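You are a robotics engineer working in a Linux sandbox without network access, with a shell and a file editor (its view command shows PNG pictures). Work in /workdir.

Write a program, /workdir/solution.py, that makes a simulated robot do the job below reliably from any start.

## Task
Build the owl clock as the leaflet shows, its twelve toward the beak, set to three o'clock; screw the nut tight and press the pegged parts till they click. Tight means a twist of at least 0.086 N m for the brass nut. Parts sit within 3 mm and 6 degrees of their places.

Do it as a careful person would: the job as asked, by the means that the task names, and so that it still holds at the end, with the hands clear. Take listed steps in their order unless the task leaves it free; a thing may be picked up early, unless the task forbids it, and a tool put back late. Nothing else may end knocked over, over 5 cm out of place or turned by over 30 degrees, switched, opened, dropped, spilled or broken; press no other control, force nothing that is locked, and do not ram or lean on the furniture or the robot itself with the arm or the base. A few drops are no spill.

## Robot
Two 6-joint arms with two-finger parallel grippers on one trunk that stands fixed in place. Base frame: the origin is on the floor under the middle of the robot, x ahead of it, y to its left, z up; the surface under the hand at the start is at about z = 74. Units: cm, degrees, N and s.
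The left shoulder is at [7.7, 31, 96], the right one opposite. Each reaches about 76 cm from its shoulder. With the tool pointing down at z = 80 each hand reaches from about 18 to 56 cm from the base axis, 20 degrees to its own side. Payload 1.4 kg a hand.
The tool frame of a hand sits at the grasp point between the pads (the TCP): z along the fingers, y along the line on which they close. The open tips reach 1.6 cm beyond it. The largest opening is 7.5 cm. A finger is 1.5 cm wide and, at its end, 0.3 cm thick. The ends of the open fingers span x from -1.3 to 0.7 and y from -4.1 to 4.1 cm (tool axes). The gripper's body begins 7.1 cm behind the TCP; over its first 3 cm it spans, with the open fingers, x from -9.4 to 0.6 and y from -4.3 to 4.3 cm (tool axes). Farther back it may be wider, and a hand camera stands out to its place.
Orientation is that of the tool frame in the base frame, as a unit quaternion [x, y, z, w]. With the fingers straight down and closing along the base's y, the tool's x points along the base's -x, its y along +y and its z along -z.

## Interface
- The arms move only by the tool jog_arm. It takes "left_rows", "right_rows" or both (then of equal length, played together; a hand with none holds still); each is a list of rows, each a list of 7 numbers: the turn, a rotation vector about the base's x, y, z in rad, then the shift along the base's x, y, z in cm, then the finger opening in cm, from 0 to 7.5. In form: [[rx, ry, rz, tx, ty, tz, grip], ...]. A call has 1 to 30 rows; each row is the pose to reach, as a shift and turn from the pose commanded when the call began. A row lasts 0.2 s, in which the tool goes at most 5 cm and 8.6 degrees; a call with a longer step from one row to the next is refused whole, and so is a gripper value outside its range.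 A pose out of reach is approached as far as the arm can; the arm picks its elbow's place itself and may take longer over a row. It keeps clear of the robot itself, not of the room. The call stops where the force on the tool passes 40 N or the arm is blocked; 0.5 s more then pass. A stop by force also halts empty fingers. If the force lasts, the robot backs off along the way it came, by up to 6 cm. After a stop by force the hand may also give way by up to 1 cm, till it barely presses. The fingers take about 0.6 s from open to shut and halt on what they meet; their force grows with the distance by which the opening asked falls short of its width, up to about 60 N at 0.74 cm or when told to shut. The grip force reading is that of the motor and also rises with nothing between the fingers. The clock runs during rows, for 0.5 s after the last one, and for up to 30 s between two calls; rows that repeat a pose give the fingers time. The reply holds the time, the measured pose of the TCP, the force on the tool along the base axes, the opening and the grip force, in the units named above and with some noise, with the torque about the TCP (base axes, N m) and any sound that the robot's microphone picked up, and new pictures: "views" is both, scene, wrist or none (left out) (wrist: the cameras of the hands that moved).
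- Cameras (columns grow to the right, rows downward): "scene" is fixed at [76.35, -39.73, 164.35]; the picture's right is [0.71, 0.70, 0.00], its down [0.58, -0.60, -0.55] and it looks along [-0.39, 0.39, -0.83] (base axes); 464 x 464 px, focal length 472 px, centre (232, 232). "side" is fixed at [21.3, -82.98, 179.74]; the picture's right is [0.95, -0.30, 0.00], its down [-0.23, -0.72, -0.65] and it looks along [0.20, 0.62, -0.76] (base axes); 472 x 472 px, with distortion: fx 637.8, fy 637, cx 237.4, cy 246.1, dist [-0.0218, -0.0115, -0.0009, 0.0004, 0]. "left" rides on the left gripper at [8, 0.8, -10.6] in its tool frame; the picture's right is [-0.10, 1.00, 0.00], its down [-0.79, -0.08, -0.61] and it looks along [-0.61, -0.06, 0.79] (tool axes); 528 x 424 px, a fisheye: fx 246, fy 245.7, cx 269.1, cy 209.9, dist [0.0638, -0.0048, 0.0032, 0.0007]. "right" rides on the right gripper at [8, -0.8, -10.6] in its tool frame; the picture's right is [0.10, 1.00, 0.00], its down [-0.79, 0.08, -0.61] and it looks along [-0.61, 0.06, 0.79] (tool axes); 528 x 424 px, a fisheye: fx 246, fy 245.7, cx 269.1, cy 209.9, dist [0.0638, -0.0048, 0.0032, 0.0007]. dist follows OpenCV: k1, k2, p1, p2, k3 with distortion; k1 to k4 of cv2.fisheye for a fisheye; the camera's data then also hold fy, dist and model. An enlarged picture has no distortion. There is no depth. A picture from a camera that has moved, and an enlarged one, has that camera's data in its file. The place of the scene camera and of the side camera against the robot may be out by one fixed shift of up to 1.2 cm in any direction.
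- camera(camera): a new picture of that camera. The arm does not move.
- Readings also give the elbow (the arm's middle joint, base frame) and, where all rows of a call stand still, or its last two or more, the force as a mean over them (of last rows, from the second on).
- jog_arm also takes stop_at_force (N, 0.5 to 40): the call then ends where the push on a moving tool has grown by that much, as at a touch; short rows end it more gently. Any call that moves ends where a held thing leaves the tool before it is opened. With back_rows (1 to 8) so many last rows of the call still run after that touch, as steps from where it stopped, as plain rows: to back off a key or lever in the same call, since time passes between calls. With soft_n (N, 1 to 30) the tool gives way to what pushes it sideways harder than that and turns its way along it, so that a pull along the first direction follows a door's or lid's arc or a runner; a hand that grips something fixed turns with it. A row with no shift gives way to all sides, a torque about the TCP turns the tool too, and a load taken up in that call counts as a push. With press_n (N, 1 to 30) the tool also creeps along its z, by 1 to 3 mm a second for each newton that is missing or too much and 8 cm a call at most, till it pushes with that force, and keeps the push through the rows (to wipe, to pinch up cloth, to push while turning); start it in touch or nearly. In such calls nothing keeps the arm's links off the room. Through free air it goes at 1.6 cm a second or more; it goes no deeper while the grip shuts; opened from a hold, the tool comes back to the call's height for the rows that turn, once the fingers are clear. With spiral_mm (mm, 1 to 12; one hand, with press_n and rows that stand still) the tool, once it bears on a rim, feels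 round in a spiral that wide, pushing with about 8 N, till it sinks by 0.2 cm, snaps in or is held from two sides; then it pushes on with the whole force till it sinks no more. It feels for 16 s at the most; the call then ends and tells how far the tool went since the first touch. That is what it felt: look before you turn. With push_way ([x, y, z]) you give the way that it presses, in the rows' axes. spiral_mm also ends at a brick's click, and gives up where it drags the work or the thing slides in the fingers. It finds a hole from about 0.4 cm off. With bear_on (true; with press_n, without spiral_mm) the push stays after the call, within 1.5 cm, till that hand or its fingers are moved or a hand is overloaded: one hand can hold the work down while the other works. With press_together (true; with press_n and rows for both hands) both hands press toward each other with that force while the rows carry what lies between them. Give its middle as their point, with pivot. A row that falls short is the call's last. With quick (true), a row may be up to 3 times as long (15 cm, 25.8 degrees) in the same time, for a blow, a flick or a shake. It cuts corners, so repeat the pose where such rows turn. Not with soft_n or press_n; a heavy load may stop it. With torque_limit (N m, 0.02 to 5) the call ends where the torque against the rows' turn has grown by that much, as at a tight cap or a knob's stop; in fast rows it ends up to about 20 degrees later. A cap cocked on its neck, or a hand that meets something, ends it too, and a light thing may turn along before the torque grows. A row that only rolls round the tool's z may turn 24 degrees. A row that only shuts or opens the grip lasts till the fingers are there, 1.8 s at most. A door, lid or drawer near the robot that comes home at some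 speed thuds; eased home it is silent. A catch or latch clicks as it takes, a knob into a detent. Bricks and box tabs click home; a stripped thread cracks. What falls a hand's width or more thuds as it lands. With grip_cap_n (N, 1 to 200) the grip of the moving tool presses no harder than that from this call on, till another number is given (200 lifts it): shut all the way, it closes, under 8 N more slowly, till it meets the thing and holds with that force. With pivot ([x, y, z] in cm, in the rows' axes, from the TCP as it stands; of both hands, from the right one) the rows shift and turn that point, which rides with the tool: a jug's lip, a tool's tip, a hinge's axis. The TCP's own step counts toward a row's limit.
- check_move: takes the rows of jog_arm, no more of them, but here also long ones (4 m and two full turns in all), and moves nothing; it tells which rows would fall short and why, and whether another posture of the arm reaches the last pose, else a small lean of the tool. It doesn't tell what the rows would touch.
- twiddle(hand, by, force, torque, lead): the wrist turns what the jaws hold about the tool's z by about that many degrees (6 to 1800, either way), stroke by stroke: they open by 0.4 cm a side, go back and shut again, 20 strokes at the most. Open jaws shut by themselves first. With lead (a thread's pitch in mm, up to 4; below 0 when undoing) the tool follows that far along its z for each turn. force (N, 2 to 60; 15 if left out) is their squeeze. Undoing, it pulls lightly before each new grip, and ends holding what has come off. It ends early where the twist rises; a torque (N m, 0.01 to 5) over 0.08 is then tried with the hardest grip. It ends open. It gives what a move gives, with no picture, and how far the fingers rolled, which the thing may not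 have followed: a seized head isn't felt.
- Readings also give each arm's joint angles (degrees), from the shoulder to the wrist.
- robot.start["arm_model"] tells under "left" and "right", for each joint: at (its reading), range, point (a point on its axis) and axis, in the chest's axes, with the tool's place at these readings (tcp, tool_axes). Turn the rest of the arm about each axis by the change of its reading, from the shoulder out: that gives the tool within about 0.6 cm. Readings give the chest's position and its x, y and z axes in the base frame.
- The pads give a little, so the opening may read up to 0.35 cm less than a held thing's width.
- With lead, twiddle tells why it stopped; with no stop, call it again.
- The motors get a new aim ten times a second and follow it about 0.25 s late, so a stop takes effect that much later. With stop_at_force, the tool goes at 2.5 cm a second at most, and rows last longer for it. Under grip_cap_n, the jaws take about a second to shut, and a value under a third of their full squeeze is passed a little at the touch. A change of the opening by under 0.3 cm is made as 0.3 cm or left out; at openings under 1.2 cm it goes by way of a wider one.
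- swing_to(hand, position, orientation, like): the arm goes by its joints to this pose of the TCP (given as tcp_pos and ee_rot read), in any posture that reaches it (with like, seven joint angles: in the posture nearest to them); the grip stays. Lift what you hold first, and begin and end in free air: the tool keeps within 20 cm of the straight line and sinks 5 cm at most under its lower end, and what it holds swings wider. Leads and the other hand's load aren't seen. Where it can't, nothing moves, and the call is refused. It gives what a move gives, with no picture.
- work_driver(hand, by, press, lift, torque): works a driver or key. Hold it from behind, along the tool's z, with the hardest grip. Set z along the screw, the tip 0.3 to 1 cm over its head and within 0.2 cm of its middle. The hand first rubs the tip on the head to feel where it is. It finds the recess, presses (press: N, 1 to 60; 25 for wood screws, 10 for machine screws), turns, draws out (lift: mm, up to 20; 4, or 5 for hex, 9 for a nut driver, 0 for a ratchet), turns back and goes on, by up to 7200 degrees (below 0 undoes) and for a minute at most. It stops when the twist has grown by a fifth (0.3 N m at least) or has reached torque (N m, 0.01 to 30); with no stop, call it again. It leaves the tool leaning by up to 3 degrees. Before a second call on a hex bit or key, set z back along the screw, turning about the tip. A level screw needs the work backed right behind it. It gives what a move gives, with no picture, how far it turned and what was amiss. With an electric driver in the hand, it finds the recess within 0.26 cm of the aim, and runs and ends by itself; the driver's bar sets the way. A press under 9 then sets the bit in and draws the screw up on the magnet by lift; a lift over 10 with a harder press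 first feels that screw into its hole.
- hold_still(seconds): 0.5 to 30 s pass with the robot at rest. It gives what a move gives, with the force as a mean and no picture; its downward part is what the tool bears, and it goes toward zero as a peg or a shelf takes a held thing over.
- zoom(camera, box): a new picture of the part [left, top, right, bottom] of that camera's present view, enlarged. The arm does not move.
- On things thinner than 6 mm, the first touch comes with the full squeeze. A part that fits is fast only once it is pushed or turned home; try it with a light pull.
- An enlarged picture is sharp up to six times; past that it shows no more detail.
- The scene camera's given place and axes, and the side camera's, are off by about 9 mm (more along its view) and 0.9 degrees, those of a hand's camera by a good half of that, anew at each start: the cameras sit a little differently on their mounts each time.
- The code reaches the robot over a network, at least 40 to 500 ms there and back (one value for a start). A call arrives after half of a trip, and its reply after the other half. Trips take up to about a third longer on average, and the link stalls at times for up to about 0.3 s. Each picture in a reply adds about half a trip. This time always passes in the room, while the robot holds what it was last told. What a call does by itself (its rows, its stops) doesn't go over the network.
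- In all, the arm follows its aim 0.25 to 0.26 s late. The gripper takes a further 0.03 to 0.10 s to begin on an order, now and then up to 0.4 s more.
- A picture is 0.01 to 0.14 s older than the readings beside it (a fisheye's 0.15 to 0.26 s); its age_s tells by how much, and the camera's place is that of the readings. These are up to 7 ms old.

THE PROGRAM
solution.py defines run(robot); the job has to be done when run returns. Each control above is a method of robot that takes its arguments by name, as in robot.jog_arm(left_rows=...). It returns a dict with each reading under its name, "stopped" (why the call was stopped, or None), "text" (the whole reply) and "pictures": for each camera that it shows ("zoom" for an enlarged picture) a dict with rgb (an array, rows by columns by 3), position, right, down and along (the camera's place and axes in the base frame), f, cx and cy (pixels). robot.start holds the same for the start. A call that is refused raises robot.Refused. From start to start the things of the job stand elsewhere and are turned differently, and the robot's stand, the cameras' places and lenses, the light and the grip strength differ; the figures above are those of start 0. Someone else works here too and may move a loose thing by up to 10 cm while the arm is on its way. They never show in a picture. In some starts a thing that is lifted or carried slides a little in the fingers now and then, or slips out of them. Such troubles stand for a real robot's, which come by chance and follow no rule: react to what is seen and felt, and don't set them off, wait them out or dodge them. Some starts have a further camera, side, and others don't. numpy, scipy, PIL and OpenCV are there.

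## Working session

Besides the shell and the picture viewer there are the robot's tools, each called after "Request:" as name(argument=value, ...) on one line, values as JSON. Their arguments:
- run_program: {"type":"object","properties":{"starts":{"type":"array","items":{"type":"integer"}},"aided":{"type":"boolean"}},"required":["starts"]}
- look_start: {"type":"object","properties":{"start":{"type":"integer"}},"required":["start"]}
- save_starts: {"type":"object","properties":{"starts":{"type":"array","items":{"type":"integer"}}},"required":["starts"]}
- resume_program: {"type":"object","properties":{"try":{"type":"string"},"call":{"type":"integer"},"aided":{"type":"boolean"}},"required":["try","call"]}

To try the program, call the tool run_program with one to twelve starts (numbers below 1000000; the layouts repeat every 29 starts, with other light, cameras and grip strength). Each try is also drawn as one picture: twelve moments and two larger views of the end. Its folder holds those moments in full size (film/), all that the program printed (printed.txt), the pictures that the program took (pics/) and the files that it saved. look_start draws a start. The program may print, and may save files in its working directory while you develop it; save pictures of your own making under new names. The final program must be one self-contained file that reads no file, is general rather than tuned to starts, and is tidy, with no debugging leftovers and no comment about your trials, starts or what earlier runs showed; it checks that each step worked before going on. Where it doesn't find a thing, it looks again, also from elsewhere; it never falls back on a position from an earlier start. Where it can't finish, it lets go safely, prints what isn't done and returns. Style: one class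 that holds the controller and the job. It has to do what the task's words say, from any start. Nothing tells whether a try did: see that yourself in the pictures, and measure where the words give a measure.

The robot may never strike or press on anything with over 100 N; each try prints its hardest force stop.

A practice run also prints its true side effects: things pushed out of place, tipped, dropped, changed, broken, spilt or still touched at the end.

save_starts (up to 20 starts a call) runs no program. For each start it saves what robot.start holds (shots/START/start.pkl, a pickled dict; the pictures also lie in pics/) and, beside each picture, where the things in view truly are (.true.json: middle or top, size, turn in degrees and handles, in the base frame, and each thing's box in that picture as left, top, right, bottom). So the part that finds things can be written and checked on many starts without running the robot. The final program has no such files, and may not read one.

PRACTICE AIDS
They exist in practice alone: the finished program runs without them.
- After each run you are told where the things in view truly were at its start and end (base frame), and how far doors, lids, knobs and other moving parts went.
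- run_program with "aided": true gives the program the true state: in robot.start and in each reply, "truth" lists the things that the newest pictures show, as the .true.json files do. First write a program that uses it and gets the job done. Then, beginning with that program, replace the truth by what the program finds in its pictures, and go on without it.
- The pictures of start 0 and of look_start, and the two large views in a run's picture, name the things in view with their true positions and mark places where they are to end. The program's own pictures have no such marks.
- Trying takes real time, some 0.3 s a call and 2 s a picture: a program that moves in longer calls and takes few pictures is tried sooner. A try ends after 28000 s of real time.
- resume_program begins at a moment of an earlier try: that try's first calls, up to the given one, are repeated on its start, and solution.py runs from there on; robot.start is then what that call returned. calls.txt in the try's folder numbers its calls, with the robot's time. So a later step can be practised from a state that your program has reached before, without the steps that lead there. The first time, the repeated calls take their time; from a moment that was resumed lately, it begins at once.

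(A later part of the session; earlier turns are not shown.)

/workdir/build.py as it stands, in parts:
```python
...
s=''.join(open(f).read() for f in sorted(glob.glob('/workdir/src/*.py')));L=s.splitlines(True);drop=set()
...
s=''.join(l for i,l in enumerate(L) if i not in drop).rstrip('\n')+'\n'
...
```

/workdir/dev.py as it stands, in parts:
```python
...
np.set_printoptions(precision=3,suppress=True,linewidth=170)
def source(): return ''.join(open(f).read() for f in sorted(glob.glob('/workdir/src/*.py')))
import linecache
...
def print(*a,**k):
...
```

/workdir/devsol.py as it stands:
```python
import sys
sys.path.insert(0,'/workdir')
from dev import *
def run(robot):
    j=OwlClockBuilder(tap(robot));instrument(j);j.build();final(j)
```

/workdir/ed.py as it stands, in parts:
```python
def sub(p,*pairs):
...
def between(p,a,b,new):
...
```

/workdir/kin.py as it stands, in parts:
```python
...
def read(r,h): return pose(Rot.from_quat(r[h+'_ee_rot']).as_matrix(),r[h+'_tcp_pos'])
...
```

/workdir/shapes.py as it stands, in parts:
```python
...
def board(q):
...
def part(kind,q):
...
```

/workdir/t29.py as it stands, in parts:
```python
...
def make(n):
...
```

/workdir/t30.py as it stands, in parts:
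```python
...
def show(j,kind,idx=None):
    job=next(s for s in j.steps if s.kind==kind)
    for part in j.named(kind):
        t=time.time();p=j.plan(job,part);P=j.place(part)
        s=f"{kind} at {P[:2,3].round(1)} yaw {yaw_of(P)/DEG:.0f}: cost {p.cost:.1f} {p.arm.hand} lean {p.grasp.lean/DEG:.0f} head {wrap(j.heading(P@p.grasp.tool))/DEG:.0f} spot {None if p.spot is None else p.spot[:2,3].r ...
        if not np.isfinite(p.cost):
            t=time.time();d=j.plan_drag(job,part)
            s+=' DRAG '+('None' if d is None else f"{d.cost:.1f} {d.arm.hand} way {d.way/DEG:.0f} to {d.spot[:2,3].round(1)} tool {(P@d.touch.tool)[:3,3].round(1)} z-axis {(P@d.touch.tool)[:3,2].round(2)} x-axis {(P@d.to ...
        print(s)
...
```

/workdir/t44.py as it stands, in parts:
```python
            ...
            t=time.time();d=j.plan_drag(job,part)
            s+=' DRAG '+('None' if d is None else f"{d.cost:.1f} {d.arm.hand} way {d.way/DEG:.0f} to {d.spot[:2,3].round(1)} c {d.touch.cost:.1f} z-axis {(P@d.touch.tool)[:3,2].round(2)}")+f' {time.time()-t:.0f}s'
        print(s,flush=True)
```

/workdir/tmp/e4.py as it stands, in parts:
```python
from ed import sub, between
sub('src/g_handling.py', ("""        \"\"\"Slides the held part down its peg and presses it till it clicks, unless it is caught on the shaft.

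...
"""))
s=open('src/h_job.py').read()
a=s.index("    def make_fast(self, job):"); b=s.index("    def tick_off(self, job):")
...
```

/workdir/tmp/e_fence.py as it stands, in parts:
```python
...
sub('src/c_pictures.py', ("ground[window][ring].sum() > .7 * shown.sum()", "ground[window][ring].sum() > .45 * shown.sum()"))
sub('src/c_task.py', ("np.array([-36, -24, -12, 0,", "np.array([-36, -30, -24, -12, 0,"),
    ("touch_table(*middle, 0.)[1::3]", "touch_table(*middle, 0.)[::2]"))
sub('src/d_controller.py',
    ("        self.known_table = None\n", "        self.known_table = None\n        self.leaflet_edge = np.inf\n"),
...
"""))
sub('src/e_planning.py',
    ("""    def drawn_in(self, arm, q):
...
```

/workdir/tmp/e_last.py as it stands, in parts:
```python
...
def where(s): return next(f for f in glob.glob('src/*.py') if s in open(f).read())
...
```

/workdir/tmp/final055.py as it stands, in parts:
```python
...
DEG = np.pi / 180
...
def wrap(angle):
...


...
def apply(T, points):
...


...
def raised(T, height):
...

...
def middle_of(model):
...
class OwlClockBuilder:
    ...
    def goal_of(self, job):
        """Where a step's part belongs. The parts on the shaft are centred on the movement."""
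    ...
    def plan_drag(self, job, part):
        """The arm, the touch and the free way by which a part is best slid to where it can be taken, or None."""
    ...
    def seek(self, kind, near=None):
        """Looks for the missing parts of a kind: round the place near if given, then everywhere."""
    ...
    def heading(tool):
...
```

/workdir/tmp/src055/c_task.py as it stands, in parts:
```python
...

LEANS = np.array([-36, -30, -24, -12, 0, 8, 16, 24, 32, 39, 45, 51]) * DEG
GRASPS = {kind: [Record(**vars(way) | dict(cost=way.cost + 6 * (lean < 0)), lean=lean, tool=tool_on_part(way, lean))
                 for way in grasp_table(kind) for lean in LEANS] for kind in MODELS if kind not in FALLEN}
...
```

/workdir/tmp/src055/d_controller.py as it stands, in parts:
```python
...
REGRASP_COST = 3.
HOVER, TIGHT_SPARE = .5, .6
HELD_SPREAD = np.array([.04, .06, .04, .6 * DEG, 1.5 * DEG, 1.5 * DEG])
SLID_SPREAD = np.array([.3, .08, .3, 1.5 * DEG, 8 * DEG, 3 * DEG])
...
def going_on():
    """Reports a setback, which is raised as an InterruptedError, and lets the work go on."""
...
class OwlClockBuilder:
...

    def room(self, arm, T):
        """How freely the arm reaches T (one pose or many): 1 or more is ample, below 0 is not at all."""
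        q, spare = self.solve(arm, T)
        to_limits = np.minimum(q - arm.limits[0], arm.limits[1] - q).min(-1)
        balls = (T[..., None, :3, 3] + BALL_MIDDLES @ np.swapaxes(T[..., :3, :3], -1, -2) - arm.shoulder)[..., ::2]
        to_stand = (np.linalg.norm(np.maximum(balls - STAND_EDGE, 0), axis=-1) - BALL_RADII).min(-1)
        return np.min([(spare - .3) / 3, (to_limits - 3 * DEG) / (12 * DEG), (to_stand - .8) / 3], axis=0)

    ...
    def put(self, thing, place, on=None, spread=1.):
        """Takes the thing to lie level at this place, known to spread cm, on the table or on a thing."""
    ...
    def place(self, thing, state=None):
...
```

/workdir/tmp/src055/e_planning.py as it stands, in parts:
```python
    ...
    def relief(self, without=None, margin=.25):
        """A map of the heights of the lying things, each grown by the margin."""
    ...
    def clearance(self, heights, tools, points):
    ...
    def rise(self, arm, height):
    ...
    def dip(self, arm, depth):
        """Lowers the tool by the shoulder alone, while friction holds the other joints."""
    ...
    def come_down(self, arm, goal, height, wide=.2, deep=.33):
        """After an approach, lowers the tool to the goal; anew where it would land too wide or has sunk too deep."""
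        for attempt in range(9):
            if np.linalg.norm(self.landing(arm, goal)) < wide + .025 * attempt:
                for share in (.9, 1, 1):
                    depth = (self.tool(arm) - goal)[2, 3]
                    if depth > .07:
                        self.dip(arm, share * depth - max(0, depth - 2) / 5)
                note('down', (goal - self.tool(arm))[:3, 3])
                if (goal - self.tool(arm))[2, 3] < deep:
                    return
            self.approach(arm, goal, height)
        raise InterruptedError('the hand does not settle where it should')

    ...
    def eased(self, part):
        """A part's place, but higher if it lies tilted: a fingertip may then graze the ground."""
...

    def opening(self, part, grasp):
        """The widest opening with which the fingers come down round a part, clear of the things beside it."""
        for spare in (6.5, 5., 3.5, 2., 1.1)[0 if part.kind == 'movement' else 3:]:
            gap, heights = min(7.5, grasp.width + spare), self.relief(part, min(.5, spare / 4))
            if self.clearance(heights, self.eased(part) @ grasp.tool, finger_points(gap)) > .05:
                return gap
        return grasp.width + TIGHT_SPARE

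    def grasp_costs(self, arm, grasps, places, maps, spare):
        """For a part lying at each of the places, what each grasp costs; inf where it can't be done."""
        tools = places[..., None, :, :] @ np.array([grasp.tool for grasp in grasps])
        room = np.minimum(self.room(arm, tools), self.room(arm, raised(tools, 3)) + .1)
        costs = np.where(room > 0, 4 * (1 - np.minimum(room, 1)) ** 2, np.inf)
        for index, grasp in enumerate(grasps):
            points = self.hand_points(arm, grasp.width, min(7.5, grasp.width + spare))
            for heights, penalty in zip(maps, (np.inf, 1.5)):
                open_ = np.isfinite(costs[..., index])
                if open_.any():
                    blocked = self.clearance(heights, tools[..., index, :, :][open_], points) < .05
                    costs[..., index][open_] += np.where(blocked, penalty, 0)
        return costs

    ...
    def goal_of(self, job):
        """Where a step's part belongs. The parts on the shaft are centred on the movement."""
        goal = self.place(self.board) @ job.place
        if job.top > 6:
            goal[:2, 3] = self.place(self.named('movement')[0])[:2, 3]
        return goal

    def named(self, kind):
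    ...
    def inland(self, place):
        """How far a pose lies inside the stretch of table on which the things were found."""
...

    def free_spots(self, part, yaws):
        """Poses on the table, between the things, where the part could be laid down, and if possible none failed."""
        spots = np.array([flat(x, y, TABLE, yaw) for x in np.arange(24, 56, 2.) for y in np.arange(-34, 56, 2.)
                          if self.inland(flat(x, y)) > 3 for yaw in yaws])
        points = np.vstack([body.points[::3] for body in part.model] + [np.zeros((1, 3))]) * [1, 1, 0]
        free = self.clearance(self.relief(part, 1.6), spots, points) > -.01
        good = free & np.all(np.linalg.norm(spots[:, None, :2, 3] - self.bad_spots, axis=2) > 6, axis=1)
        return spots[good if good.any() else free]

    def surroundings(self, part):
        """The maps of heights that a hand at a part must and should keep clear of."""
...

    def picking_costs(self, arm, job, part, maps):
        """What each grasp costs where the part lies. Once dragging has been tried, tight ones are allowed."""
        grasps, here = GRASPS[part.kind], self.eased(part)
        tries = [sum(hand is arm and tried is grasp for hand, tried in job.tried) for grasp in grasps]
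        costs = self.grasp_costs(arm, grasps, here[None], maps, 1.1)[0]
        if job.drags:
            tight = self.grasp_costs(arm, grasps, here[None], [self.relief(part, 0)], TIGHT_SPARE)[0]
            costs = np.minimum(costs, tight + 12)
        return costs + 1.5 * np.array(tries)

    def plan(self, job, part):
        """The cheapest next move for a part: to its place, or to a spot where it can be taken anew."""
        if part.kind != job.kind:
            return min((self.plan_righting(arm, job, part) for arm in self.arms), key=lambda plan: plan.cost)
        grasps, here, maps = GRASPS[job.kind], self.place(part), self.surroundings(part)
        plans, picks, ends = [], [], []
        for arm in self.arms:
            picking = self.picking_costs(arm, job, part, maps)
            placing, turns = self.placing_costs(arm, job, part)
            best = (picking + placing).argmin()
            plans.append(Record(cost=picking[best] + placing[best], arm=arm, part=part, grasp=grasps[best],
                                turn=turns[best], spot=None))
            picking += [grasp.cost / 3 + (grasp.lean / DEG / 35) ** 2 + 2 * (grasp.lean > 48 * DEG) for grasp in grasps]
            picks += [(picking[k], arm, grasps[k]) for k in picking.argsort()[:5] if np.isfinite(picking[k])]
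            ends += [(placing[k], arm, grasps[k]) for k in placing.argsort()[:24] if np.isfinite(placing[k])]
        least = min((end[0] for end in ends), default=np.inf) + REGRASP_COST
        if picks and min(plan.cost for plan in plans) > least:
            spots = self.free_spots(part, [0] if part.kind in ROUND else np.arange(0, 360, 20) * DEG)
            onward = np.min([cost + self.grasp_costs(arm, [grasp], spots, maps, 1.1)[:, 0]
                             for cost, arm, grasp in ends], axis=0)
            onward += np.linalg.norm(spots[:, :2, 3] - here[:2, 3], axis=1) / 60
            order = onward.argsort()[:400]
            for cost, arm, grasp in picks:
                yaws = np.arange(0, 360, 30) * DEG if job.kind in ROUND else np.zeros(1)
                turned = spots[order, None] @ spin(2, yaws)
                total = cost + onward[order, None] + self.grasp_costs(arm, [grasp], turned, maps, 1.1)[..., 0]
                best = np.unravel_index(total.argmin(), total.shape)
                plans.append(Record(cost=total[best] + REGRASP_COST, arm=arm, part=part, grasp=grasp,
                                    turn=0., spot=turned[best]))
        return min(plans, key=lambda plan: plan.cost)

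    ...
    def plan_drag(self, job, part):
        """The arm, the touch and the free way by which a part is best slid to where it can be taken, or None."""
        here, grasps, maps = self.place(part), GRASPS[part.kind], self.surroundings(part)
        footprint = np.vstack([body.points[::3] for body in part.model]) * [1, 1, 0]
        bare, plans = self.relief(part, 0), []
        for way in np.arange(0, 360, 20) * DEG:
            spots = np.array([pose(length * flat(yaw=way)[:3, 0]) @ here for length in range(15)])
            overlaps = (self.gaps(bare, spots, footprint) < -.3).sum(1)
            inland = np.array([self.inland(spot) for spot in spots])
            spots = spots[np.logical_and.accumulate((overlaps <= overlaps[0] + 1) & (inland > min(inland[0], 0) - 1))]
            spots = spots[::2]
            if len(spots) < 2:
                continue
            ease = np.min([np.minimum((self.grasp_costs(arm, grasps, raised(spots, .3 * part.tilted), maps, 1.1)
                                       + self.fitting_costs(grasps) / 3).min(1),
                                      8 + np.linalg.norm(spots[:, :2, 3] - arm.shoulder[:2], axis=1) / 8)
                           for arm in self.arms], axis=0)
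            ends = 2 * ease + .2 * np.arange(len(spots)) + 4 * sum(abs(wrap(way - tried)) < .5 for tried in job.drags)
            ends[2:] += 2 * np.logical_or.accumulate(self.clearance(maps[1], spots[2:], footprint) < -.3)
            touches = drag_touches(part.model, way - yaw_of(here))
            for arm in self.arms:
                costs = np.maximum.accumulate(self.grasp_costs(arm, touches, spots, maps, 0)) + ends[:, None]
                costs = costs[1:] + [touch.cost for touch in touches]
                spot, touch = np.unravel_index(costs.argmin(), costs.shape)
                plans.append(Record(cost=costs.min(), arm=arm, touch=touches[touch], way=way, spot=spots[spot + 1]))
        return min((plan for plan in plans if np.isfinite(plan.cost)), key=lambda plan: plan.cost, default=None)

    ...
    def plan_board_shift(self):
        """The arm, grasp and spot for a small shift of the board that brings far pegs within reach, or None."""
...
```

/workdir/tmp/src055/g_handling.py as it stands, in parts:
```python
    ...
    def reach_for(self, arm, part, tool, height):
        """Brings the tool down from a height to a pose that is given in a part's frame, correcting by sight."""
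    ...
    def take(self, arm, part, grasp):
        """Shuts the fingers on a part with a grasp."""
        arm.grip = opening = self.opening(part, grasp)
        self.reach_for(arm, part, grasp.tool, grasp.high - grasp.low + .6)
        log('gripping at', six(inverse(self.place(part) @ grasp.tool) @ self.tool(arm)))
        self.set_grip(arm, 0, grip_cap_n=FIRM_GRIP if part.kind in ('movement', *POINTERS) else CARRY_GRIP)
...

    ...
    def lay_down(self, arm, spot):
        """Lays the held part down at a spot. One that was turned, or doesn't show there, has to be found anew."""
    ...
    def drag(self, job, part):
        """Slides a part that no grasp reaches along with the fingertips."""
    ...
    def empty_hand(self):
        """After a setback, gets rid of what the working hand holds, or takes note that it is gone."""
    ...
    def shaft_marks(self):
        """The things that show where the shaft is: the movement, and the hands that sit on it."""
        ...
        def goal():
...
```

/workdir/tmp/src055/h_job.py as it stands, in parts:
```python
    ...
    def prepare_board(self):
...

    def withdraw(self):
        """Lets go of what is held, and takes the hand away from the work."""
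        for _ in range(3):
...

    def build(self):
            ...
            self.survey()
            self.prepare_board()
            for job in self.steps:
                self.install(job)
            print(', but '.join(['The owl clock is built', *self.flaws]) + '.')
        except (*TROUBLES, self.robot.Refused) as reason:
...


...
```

View /workdir/tmp/m.png

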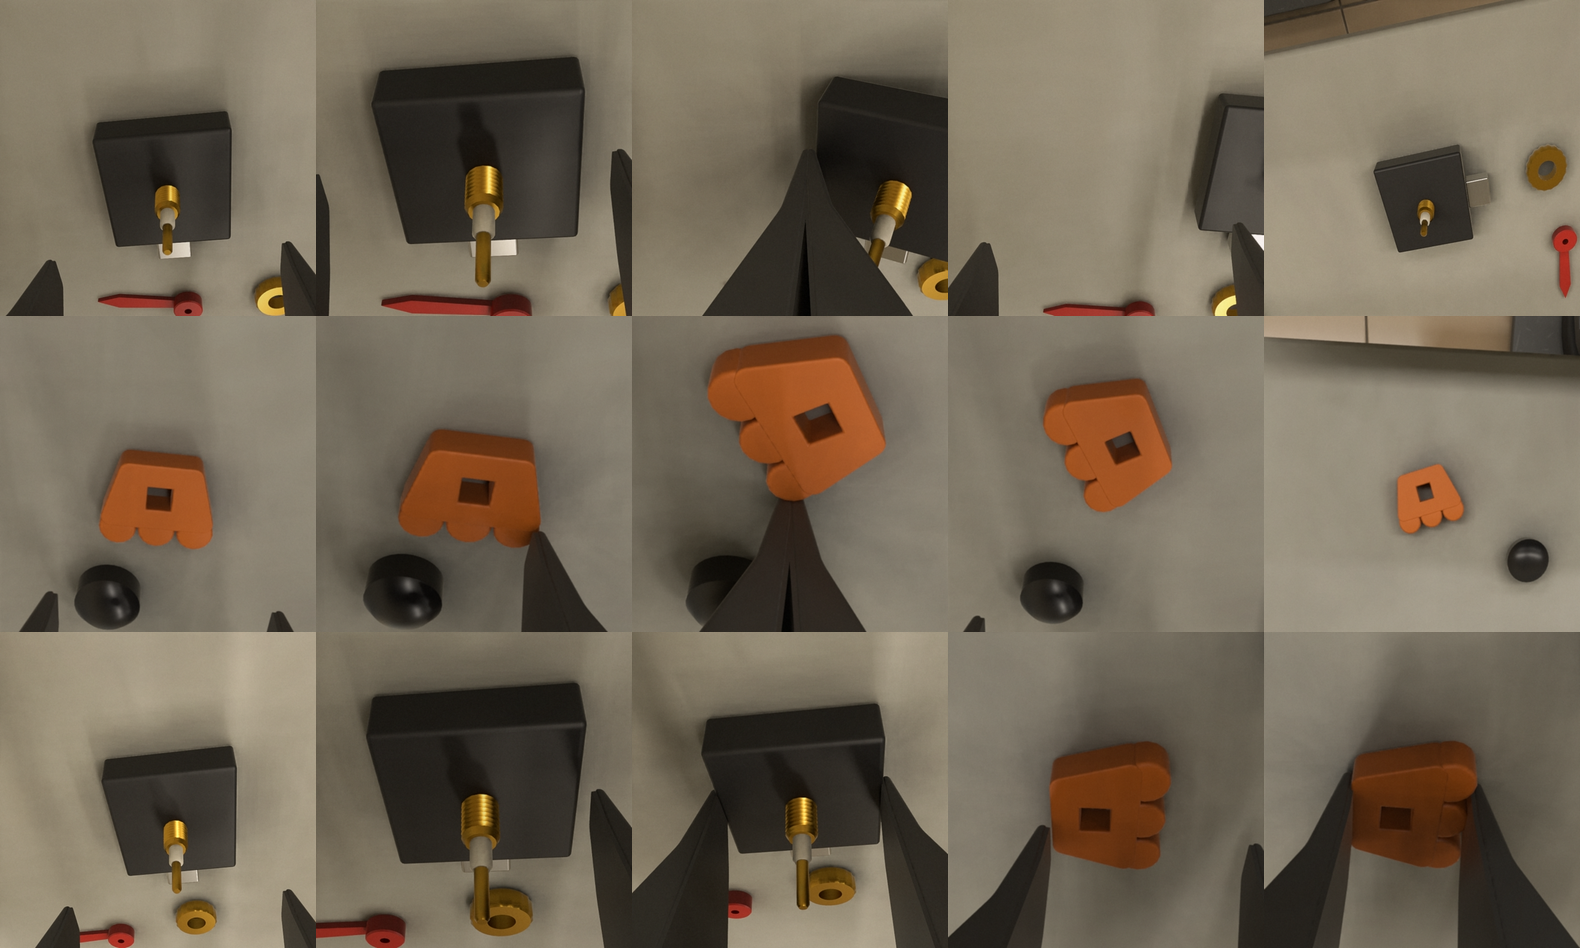

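```bash
cd /workdir && python - <<'EOF'
import re,glob,json
for run,pic in (('055_start190',446),('055_start196',236)):
    L=[l.split() for l in open(f'runs/{run}/calls.txt')]
    P=sorted(int(f.split('/')[-1].split('_')[0]) for f in glob.glob(f'runs/{run}/pics/*.png'));P=[p for p in P if p>0]
    k=P.index(pic);shots=[i for i,l in enumerate(L) if l[3] in('zoom','camera')];i=shots[k]
    print(run,[(l[3],round(float(l[1])-float(m[1]),1)) for l,m in zip(L[i-3:i+9],L[i-4:i+8])])
EOF
grep -h "gripping at" -A1 runs/04[4-9]*/log.txt runs/05[01]*/log.txt | grep -B1 " 5.1 " | grep gripping | cut -c1-90 | head -50
```

```text
055_start190 [('jog_arm', 4.9), ('zoom', 0.4), ('jog_arm', 3.7), ('zoom', 0.6), ('jog_arm', 3.8), ('jog_arm', 2.5), ('jog_arm', 2.4), ('jog_arm', 2.3), ('jog_arm', 1.6), ('zoom', 0.4), ('jog_arm', 2.7), ('jog_arm', 2.8)]
055_start196 [('jog_arm', 9.6), ('zoom', 0.1), ('jog_arm', 3.3), ('zoom', 0.0), ('jog_arm', 2.1), ('jog_arm', 2.0), ('jog_arm', 2.7), ('zoom', 0.1), ('jog_arm', 1.3), ('jog_arm', 6.1), ('zoom', 0.0), ('jog_arm', 4.2)]
[479] gripping at [ 0.07  0.1  -0.02  0.09 -0.05  0.08]
[506] gripping at [ 0.07 -0.12 -0.08  0.26  0.02 -0.17]
[468] gripping at [-0.07 -0.05  0.05 -0.08 -0.03 -0.31]
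[483] gripping at [-0.13  0.05 -0.06  0.1  -0.17 -0.04]
[460] gripping at [ 0.04  0.24 -0.02 -0.03  0.06 -0.19]
[484] gripping at [ 0.03 -0.06  0.15 -0.2   0.04 -0.03]
[501] gripping at [ 0.11 -0.02  0.07  0.14  0.42  0.01]
[481] gripping at [ 0.06 -0.01  0.15  0.03  0.39 -0.13]
[499] gripping at [ 0.02 -0.07  0.27  0.24 -0.03 -0.12]
[519] gripping at [ 0.08  0.11  0.05 -0.13  0.   -0.07]
[497] gripping at [ 0.02  0.05  0.09  0.18  0.09 -0.07]
[505] gripping at [ 0.05 -0.26  0.08  0.21  0.13 -0.15]
[608] gripping at [-0.1   0.08 -0.03  0.07  0.15 -0.06]
[449] gripping at [ 0.   -0.11 -0.03  0.3   0.02  0.02]
[501] gripping at [ 0.06 -0.21 -0.2   0.59  0.16 -0.05]
[509] gripping at [-0.01  0.1   0.02  0.   -0.21  0.05]
[358] gripping at [ 0.21  0.03  0.06  0.01 -0.03 -0.05]
[485] gripping at [ 0.19 -0.06  0.03 -0.17  0.03 -0.09]
[534] gripping at [ 0.01  0.04 -0.05  0.12 -0.04  0.12]
[639] gripping at [ 0.11  0.07 -0.02 -0.31  0.1  -0.09]
[741] gripping at [ 0.08 -0.12  0.07 -0.07  0.03  0.13]
[373] gripping at [ 0.03  0.    0.06 -0.09 -0.04  0.06]
[412] gripping at [ 0.12  0.    0.1  -0.1   0.02 -0.07]
[550] gripping at [ 0.16  0.04  0.07  0.04  0.3  -0.22]
[499] gripping at [ 0.23 -0.02  0.06 -0.12  0.17 -0.22]
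[493] gripping at [ 0.07 -0.17 -0.07  0.21 -0.18  0.22]
[423] gripping at [ 0.07  0.12  0.06  0.04 -0.02 -0.11]
[433] gripping at [ 0.02  0.06 -0.08 -0.1   0.17  0.22]
[530] gripping at [ 0.08 -0.25 -0.04  0.51  0.01  0.  ]
[298] gripping at [ 0.08 -0.05  0.1  -0.19  0.1   0.01]
[459] gripping at [ 0.05 -0.23 -0.04  0.05  0.12  0.18]
[477] gripping at [-0.04  0.07  0.02 -0.12 -0.18 -0.15]
[494] gripping at [-0.08  0.51 -0.53 -0.43  0.8   0.07]
[514] gripping at [-0.04  0.24 -0.35  0.13  0.61  0.11]
[536] gripping at [ 0.04  0.66  0.32 -0.96 -0.21  0.52]
[464] gripping at [-0.02 -0.03  0.15 -0.27  0.12 -0.25]
[404] gripping at [ 0.02 -0.12  0.22  0.    0.    0.23]
[561] gripping at [ 0.05  0.08 -0.07 -0.06 -0.17 -0.02]
[436] gripping at [-0.09 -0.06 -0.01  0.15 -0.21 -0.18]
[557] gripping at [ 0.08 -0.11  0.01  0.26 -0.03  0.03]
[579] gripping at [ 0.09 -0.14 -0.    0.27 -0.13  0.08]
[447] gripping at [-0.03 -0.06  0.05 -0.12 -0.05 -0.04]
[382] gripping at [ 0.09  0.15 -0.03 -0.05  0.18  0.16]
[352] gripping at [ 0.1   0.03  0.12 -0.07  0.1   0.03]
[370] gripping at [ 0.09 -0.07 -0.05  0.32  0.21  0.02]
[485] gripping at [ 0.03  0.02 -0.04 -0.01  0.07  0.01]
[392] gripping at [ 0.08  0.01 -0.08  0.15  0.03  0.18]
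[400] gripping at [ 0.09  0.09 -0.03 -0.08 -0.15  0.32]
```

```bash
cd /workdir && cat > tmp/e_stand.py <<'EOF'
from ed import *
sub('src/c_task.py', ("np.array([-36, -30, -24, -12, 0,", "np.array([-36, -33, -30, -27, -24, -12, 0,"))
sub('src/d_controller.py',
    ("    def room(self, arm, T):", "    def room(self, arm, T, margin=STAND_MARGIN):"),
    ("(to_stand - .8) / 3]", "(to_stand - margin) / 3]"),
    ("HOVER, TIGHT_SPARE = .5, .6\n", "HOVER, TIGHT_SPARE, STAND_MARGIN, HARMLESS_DRIFT = .5, .6, .8, .45\n"))
sub('src/e_planning.py',
    ("""        \"\"\"After an approach, lowers the tool to the goal; anew where it would land too wide or has sunk too deep.\"\"\"
""", """        \"\"\"After an approach, lowers the tool to the goal; anew where it would land too wide or has sunk too deep.

        Where the fingers come down on something, they stay there.
        \"\"\"
"""),
    ("""                        self.dip(arm, share * depth - max(0, depth - 2) / 5)
""", """                        self.dip(arm, share * depth - max(0, depth - 2) / 5)
                    if (self.tool(arm) - goal)[2, 3] > max(.3, .75 * depth):
                        break
"""),
    ("""    def opening(self, part, grasp):
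        \"\"\"The widest opening with which the fingers come down round a part, clear of the things beside it.\"\"\"
        for spare in (6.5, 5., 3.5, 2., 1.1)[0 if part.kind == 'movement' else 3:]:
""", """    def drift(self, arm, part, grasp):
        \"\"\"How far the fingers, which come down on an arc about the shoulder, go sideways as they pass a part.\"\"\"
        tool = self.place(part) @ grasp.tool
        away = tool[:3, 3] - arm.shoulder
        return (grasp.high - grasp.low) * abs(away[2] * (away[:2] @ tool[:2, 1])) / (away[:2] @ away[:2])

    def opening(self, arm, part, grasp):
        \"\"\"The widest opening with which the fingers come down round a part, clear of the things beside it.\"\"\"
        widest = 0 if part.kind == 'movement' else 2 if self.drift(arm, part, grasp) > HARMLESS_DRIFT else 3
        for spare in (6.5, 5., 3.5, 2., 1.1)[widest:]:
"""),
    ("def grasp_costs(self, arm, grasps, places, maps, spare):", "def grasp_costs(self, arm, grasps, places, maps, spare, margin=STAND_MARGIN):"),
    ("np.minimum(self.room(arm, tools), self.room(arm, raised(tools, 3)) + .1)", "np.minimum(self.room(arm, tools, margin), self.room(arm, raised(tools, 3), margin) + .1)"),
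    ("""        if job.top > 6:
            goal[:2, 3] = self.place(self.named('movement')[0])[:2, 3]
""", """        if job.top > 6 and self.shaft_marks():
            goal[:2, 3] = self.place(self.named('movement')[0])[:2, 3]
"""),
    ("def free_spots(self, part, yaws):", "def free_spots(self, part, yaws, berth=1.6):"),
    ("self.clearance(self.relief(part, 1.6), spots, points)", "self.clearance(self.relief(part, berth), spots, points)"),
    ("    def plan(self, job, part):", "    def plan(self, job, part, berth=1.6):"),
    ("np.arange(0, 360, 20) * DEG)\n            onward = np.min(", "np.arange(0, 360, 20) * DEG, berth)\n            onward = np.min("),
    ("(inland > min(inland[0], 0) - 1))]\n            spots = spots[::2]\n            if len(spots) < 2:",
     "(inland > min(inland[0], 2) - .5))]\n            if len(spots) < 3:"),
    ("""                           for arm in self.arms], axis=0)
            ends = 2 * ease""", """                           for arm in self.arms], axis=0)
            spots, ease = spots[::2], np.maximum(ease, np.r_[ease[0], ease[:-1]])[::2]  # the part may lag behind
            ends = 2 * ease"""))
between('src/e_planning.py', '    def picking_costs(', '    def plan(self', '''    def picking_costs(self, arm, job, part, maps):
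        """What each grasp costs where the part lies. One close by the stand gets one try; tight ones follow a drag."""
        grasps, here = GRASPS[part.kind], self.eased(part)[None]
        tries = np.array([sum(hand is arm and tried is grasp for hand, tried in job.tried) for grasp in grasps])
        drifts = np.array([self.drift(arm, part, grasp) for grasp in grasps])
        costs = [self.grasp_costs(arm, grasps, here, maps, 1.1),
                 self.grasp_costs(arm, grasps, here, maps, 1.1, 0) + np.where(tries, np.inf, 6)]
        if job.drags:
            costs.append(self.grasp_costs(arm, grasps, here, [self.relief(part, 0)], TIGHT_SPARE) + 12)
        return np.min(costs, axis=0)[0] + 1.5 * tries + 6 * np.maximum(drifts - HARMLESS_DRIFT, 0)

''')
sub('src/g_handling.py',
    ("""        arm.grip = opening = self.opening(part, grasp)
        self.reach_for(arm, part, grasp.tool, grasp.high - grasp.low + .6)
""", """        arm.grip = opening = self.opening(arm, part, grasp)
        self.reach_for(arm, part, grasp.tool, grasp.high - grasp.low + .6)
        if (self.tool(arm) - self.eased(part) @ grasp.tool)[2, 3] > max(.33, .7 * (grasp.high - grasp.low)):
            self.rise(arm, 2)
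            raise InterruptedError(f'the fingers have come down on the {part.kind}')
"""))
sub('src/h_job.py',
    ("""    def withdraw(self):
""", """    def clear_stand(self, job):
        \"\"\"Moves a step's part from between the board and the stand, while the hand can still lean back to take it.\"\"\"
        middle = apply(self.place(self.board), [*middle_of(self.board.model), 0])
        for _ in range(4):
            with going_on():
                self.empty_hand()
                self.seek(job.kind, self.lost_at)
                plans = [self.plan(job, part, 4) for part in self.named(job.kind)
                         if part.kind == job.kind and np.linalg.norm(self.place(part)[:3, 3] - middle) < 28]
                plan = next((plan for plan in plans if plan.cost < np.inf and plan.grasp.lean < 0), None)
                if plan is None or plan.spot is None:
                    return
                job.tried.append((plan.arm, plan.grasp))
                self.pick(plan.arm, plan.part, plan.grasp)
                self.lay_down(plan.arm, plan.spot)

    def withdraw(self):
"""),
    ("""            self.prepare_board()
""", """            self.prepare_board()
            for job in self.steps:
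                self.clear_stand(job)
"""))
EOF
PYTHONPATH=. python tmp/e_stand.py && python build.py && grep -n "def middle_of" -A4 src/*.py && cat > t46.py <<'EOF'
"offline: early fetches per layout"
from t30 import *
for n in range(29):
    j=make(n);t=time.time();s=j.plan_board_shift()
    if s:j.put(j.board,s.spot)
    def pick(arm,part,grasp):
        print(n,'FETCH',part.kind,j.place(part)[:2,3].round(1),arm.hand,round(grasp.lean/DEG),'opening',j.opening(arm,part,grasp));j.part=part
    def lay(arm,spot):print('   to',spot[:2,3].round(1));j.put(j.part,spot)
    j.pick,j.lay_down=pick,lay
    for job in j.steps:j.clear_stand(job)
    print(n,f'{time.time()-t:.1f}s',end='; ',flush=True)
EOF
timeout 550 python t46.py
```

```text
unused globals []
lines 2433 long []
src/b_models.py:62:def middle_of(model):
src/b_models.py-63-    corners = corners_of(model)[:, :2]
src/b_models.py-64-    return (corners.max(0) + corners.min(0)) / 2
src/b_models.py-65-
src/b_models.py-66-
[0] working cost 1.26
0 5.3s; [0] working cost 27.09
1 5.2s; [0] working cost 1.69
2 2.9s; [0] working cost 1.82
3 4.1s; [0] working cost 156.22
[0] after shift 39.56 [ -3.93  -1.05   0.     0.     0.   -24.  ] 32.0
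4 6.4s; [0] working cost 1.26
5 5.4s; [0] working cost 6.76
6 6.1s; [0] working cost 6.64
7 5.8s; [0] working cost 12.46Traceback (most recent call last):
  File "/workdir/t46.py", line 10, in <module>
    for job in j.steps:j.clear_stand(job)
                       ~~~~~~~~~~~~~^^^^^
  File "owl", line 2430, in clear_stand
    plans = [self.plan(job, part, 4) for part in self.named(job.kind)
             ~~~~~~~~~^^^^^^^^^^^^^^
  File "owl", line 1521, in plan
    best = np.unravel_index(total.argmin(), total.shape)
                            ~~~~~~~~~~~~^^
ValueError: attempt to get argmin of an empty sequence
```

```bash
cd /workdir && cat > tmp/e_stand2.py <<'EOF'
from ed import *
sub('src/e_planning.py',
    ("""        free = self.clearance(self.relief(part, berth), spots, points) > -.01
        good = free & np.all(""", """        free, roomy = (self.clearance(self.relief(part, margin), spots, points) > -.01 for margin in (1.6, berth))
        good = roomy & np.all("""),
    ("""        \"\"\"Poses on the table, between the things, where the part could be laid down, and if possible none failed.\"\"\"
""", """        \"\"\"Poses on the table where the part could be laid down: if possible with a berth, and where none failed.\"\"\"
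"""),
    ("for cost, arm, grasp in picks:\n", "for cost, arm, grasp in picks if len(spots) else []:\n"),
    ("""    def plan(self, job, part, berth=1.6):""", """    def is_hemmed_in(self, job, part):
        \"\"\"Whether a part lies so near the stand that the hand has to lean back over the board to take it.\"\"\"
        middle = apply(self.place(self.board), [*middle_of(self.board.model), 0])
        if part.kind != job.kind or np.linalg.norm(self.place(part)[:3, 3] - middle) > 28:
            return False
        costs = np.min([self.picking_costs(arm, job, part, self.surroundings(part)) for arm in self.arms], axis=0)
        return all(grasp.lean < 0 for grasp, cost in zip(GRASPS[part.kind], costs) if cost < 6)

    def plan(self, job, part, berth=1.6):"""))
between('src/h_job.py', '    def clear_stand(', '    def withdraw(', '''    def clear_stand(self, job):
        """Moves a step's part from between the board and the stand, while the board is still bare."""
        for _ in range(4):
            with going_on():
                self.empty_hand()
                self.seek(job.kind, self.lost_at)
                plans = [self.plan(job, part, 3.5) for part in self.named(job.kind) if self.is_hemmed_in(job, part)]
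                plan = next((plan for plan in plans if plan.cost < np.inf and plan.grasp.lean < 0), None)
                if plan is None or plan.spot is None:
                    return
                job.tried.append((plan.arm, plan.grasp))
                self.pick(plan.arm, plan.part, plan.grasp)
                self.lay_down(plan.arm, plan.spot)

''')
EOF
PYTHONPATH=. python tmp/e_stand2.py && python build.py && timeout 550 python t46.py | grep -v "^\[0\]" | sed 's/\[0\] working cost [0-9.]*//'
```

```text
unused globals []
lines 2439 long []
0 2.3s; 
1 1.8s; 
2 2.1s; 
3 2.9s; 
4 4.9s; 
5 3.1s; 
6 2.5s; 
7 3.0s; 
8 2.8s; 
9 2.1s; 
10 1.7s; 
11 3.0s; 
12 3.0s; 
13 1.9s; 
14 3.3s; 
15 2.3s; 
16 2.9s; 
17 3.0s; 
18 1.6s; 
19 4.2s; 
20 3.1s; 
21 2.5s; 
22 FETCH nut [21.7 31.9] left -36 opening 4.4
   to [32. 34.]
22 3.7s; 
23 FETCH nut [20.4  5. ] left -33 opening 4.4
   to [28. -4.]
23 3.3s; 
24 FETCH pupil [ 22.  -23.7] right -33 opening 4.390000000000001
   to [ 28. -32.]
24 2.8s; 
25 1.8s; 
26 2.0s; 
27 2.0s; 
28 FETCH foot [20.4 -8.8] right -30 opening 6.38
   to [ 28. -18.]
28 4.0s; 
```

```bash
cd /workdir && sed -i "s#glob.glob('/workdir/src/\*.py')#glob.glob(os.environ.get('OWLSRC','/workdir/src')+'/*.py')#" dev.py && cat > t47.py <<'EOF'
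"offline: all plans of all layouts, one line each"
from t30 import *
out=open(sys.argv[1],'w')
for n in range(29):
    j=make(n);s=j.plan_board_shift()
    if s:j.put(j.board,s.spot)
    for job in j.steps:
        parts=[p for p in j.named(job.kind) if not p.done]
        p=min((j.plan(job,q) for q in parts),key=lambda p:p.cost);part=p.part;P=j.place(part)
        s=f"{n} {job.kind} at {P[:2,3].round(0)}: {p.arm.hand} lean {p.grasp.lean/DEG:.0f} w {p.grasp.width} spot {p.spot is not None} | cost {p.cost:.1f} head {wrap(j.heading(P@p.grasp.tool))/DEG:.0f}"
        if hasattr(j,'drift'):s+=f" drift {j.drift(p.arm,part,p.grasp):.2f} spare {j.opening(p.arm,part,p.grasp)-p.grasp.width:.1f}"
        if not np.isfinite(p.cost):
            d=j.plan_drag(job,part)
            s+=' DRAG '+('None' if d is None else f"{d.cost:.1f} {d.arm.hand} way {d.way/DEG:.0f} to {d.spot[:2,3].round(1)} c {d.touch.cost:.1f}")
        print(s,file=out,flush=True)
        j.put(part,j.goal_of(job),j.board);part.done=True;job.part=part
EOF
export OMP_NUM_THREADS=1 OPENBLAS_NUM_THREADS=1
(OWLSRC=/workdir/tmp/src055 timeout 560 python t47.py tmp/plans_old.txt >/dev/null &
timeout 560 python t47.py tmp/plans_new.txt >/dev/null; wait); wc -l tmp/plans_*.txt
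```

```text
  347 tmp/plans_new.txt
  374 tmp/plans_old.txt
  721 total
```

```bash
cd /workdir && python - <<'EOF'
A=open('tmp/plans_old.txt').read().splitlines();B=open('tmp/plans_new.txt').read().splitlines()
for a,b in zip(A,B):
    if a.split('|')[0]!=b.split('|')[0] or 'DRAG' in a+b:print('-',a);print('+',b)
import re
print([ (l.split(':')[0],re.search(r'drift .*spare [\d.]+',l)[0]) for l in B if float(re.search(r'drift ([\d.]+)',l)[1])>.55])
print([ (l.split(':')[0],re.search(r'drift .*spare [\d.]+',l)[0]) for l in B if float(re.search(r'spare ([\d.]+)',l)[1])<1.9])
EOF
```

```text
- 0 beak at [ 38. -36.]: right lean 0 w 2.49 spot True | cost 3.5 head 66
+ 0 beak at [ 38. -36.]: right lean 0 w 2.81 spot True | cost 3.6 head 2 drift 0.14 spare 2.0
- 2 beak at [ 36. -23.]: right lean 0 w 2.49 spot True | cost 3.5 head -48
+ 2 beak at [ 36. -23.]: right lean 0 w 2.81 spot True | cost 3.6 head 16 drift 0.05 spare 2.0
- 4 wing at [ 68. -27.]: left lean -36 w 3.53 spot False | cost inf head 117 DRAG 2.5 right way 160 to [ 56.3 -22.9] c 1.1
+ 4 wing at [ 68. -27.]: left lean -36 w 3.53 spot False | cost inf head 117 drift 0.06 spare 2.0 DRAG 2.6 right way 160 to [ 56.3 -22.9] c 1.1
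- 5 beak at [32.  0.]: left lean 0 w 2.49 spot False | cost 0.3 head -159
+ 5 beak at [32.  0.]: left lean 8 w 2.81 spot False | cost 0.4 head -95 drift 0.37 spare 2.0
- 6 wing at [ 66. -24.]: left lean -36 w 3.53 spot False | cost inf head -90 DRAG 2.1 right way 180 to [ 56.2 -24. ] c 1.0
+ 6 wing at [ 66. -24.]: left lean -36 w 3.53 spot False | cost inf head -90 drift 0.14 spare 2.0 DRAG 3.2 right way 180 to [ 56.2 -24. ] c 1.0
- 9 wing at [ 69. -24.]: left lean -36 w 3.53 spot False | cost inf head -114 DRAG 3.5 right way 160 to [ 56.  -19.5] c 1.1
+ 9 wing at [ 69. -24.]: left lean -36 w 3.53 spot False | cost inf head -114 drift 0.17 spare 2.0 DRAG 3.6 right way 160 to [ 56.  -19.5] c 1.1
- 15 beak at [ 24. -34.]: right lean -24 w 2.81 spot True | cost 6.4 head 31
+ 15 beak at [ 24. -34.]: right lean -27 w 2.49 spot True | cost 6.4 head -33 drift 0.43 spare 2.0
- 19 wing at [ 65. -18.]: left lean -36 w 3.53 spot False | cost inf head -102 DRAG 3.0 right way 200 to [ 57.4 -20.9] c 1.0
+ 19 wing at [ 65. -18.]: left lean -36 w 3.53 spot False | cost inf head -102 drift 0.17 spare 2.0 DRAG 3.9 right way 200 to [ 57.4 -20.9] c 1.0
- 19 eye at [72. 15.]: left lean -36 w 5.2 spot False | cost inf head 1 DRAG 18.1 left way 180 to [68.5 14.9] c 6.0
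+ 19 eye at [72. 15.]: left lean -36 w 5.2 spot False | cost inf head 1 drift 0.05 spare 2.0 DRAG 18.4 left way 180 to [68.5 14.9] c 6.0
- 19 pupil at [73. -5.]: left lean -36 w 2.39 spot False | cost inf head 98 DRAG 11.1 right way 200 to [59.5 -9.7] c 6.0
+ 19 pupil at [73. -5.]: left lean -36 w 2.39 spot False | cost inf head 98 drift 0.17 spare 2.0 DRAG 12.3 right way 220 to [ 62.  -13.9] c 6.0
- 19 minute at [75. 45.]: left lean -36 w 1.57 spot False | cost inf head -15 DRAG 12.3 left way 200 to [61.4 39.8] c 6.0
+ 19 minute at [75. 45.]: left lean -36 w 1.57 spot False | cost inf head -15 drift 0.05 spare 2.0 DRAG 14.3 left way 180 to [60.5 44.6] c 6.0
- 20 wing at [62.  3.]: left lean -36 w 3.53 spot False | cost inf head -92 DRAG 2.7 left way 180 to [47.9  2.7] c 1.1
+ 20 wing at [62.  3.]: left lean -36 w 3.53 spot False | cost inf head -92 drift 0.22 spare 2.0 DRAG 3.3 left way 180 to [47.9  2.7] c 1.1
- 21 wing at [ 70. -24.]: left lean -36 w 3.53 spot False | cost inf head 86 DRAG 17.2 right way 140 to [ 59.1 -15.3] c 2.4
+ 21 wing at [ 70. -24.]: left lean -36 w 3.53 spot False | cost inf head 86 drift 0.14 spare 2.0 DRAG 20.5 right way 140 to [ 59.1 -15.3] c 2.4
[('2 hour at [26. 33.]', 'drift 0.57 spare 3.5')]
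[]
```

```bash
cd /workdir && cp devsol.py solution.py
```

```text
(no output)
```

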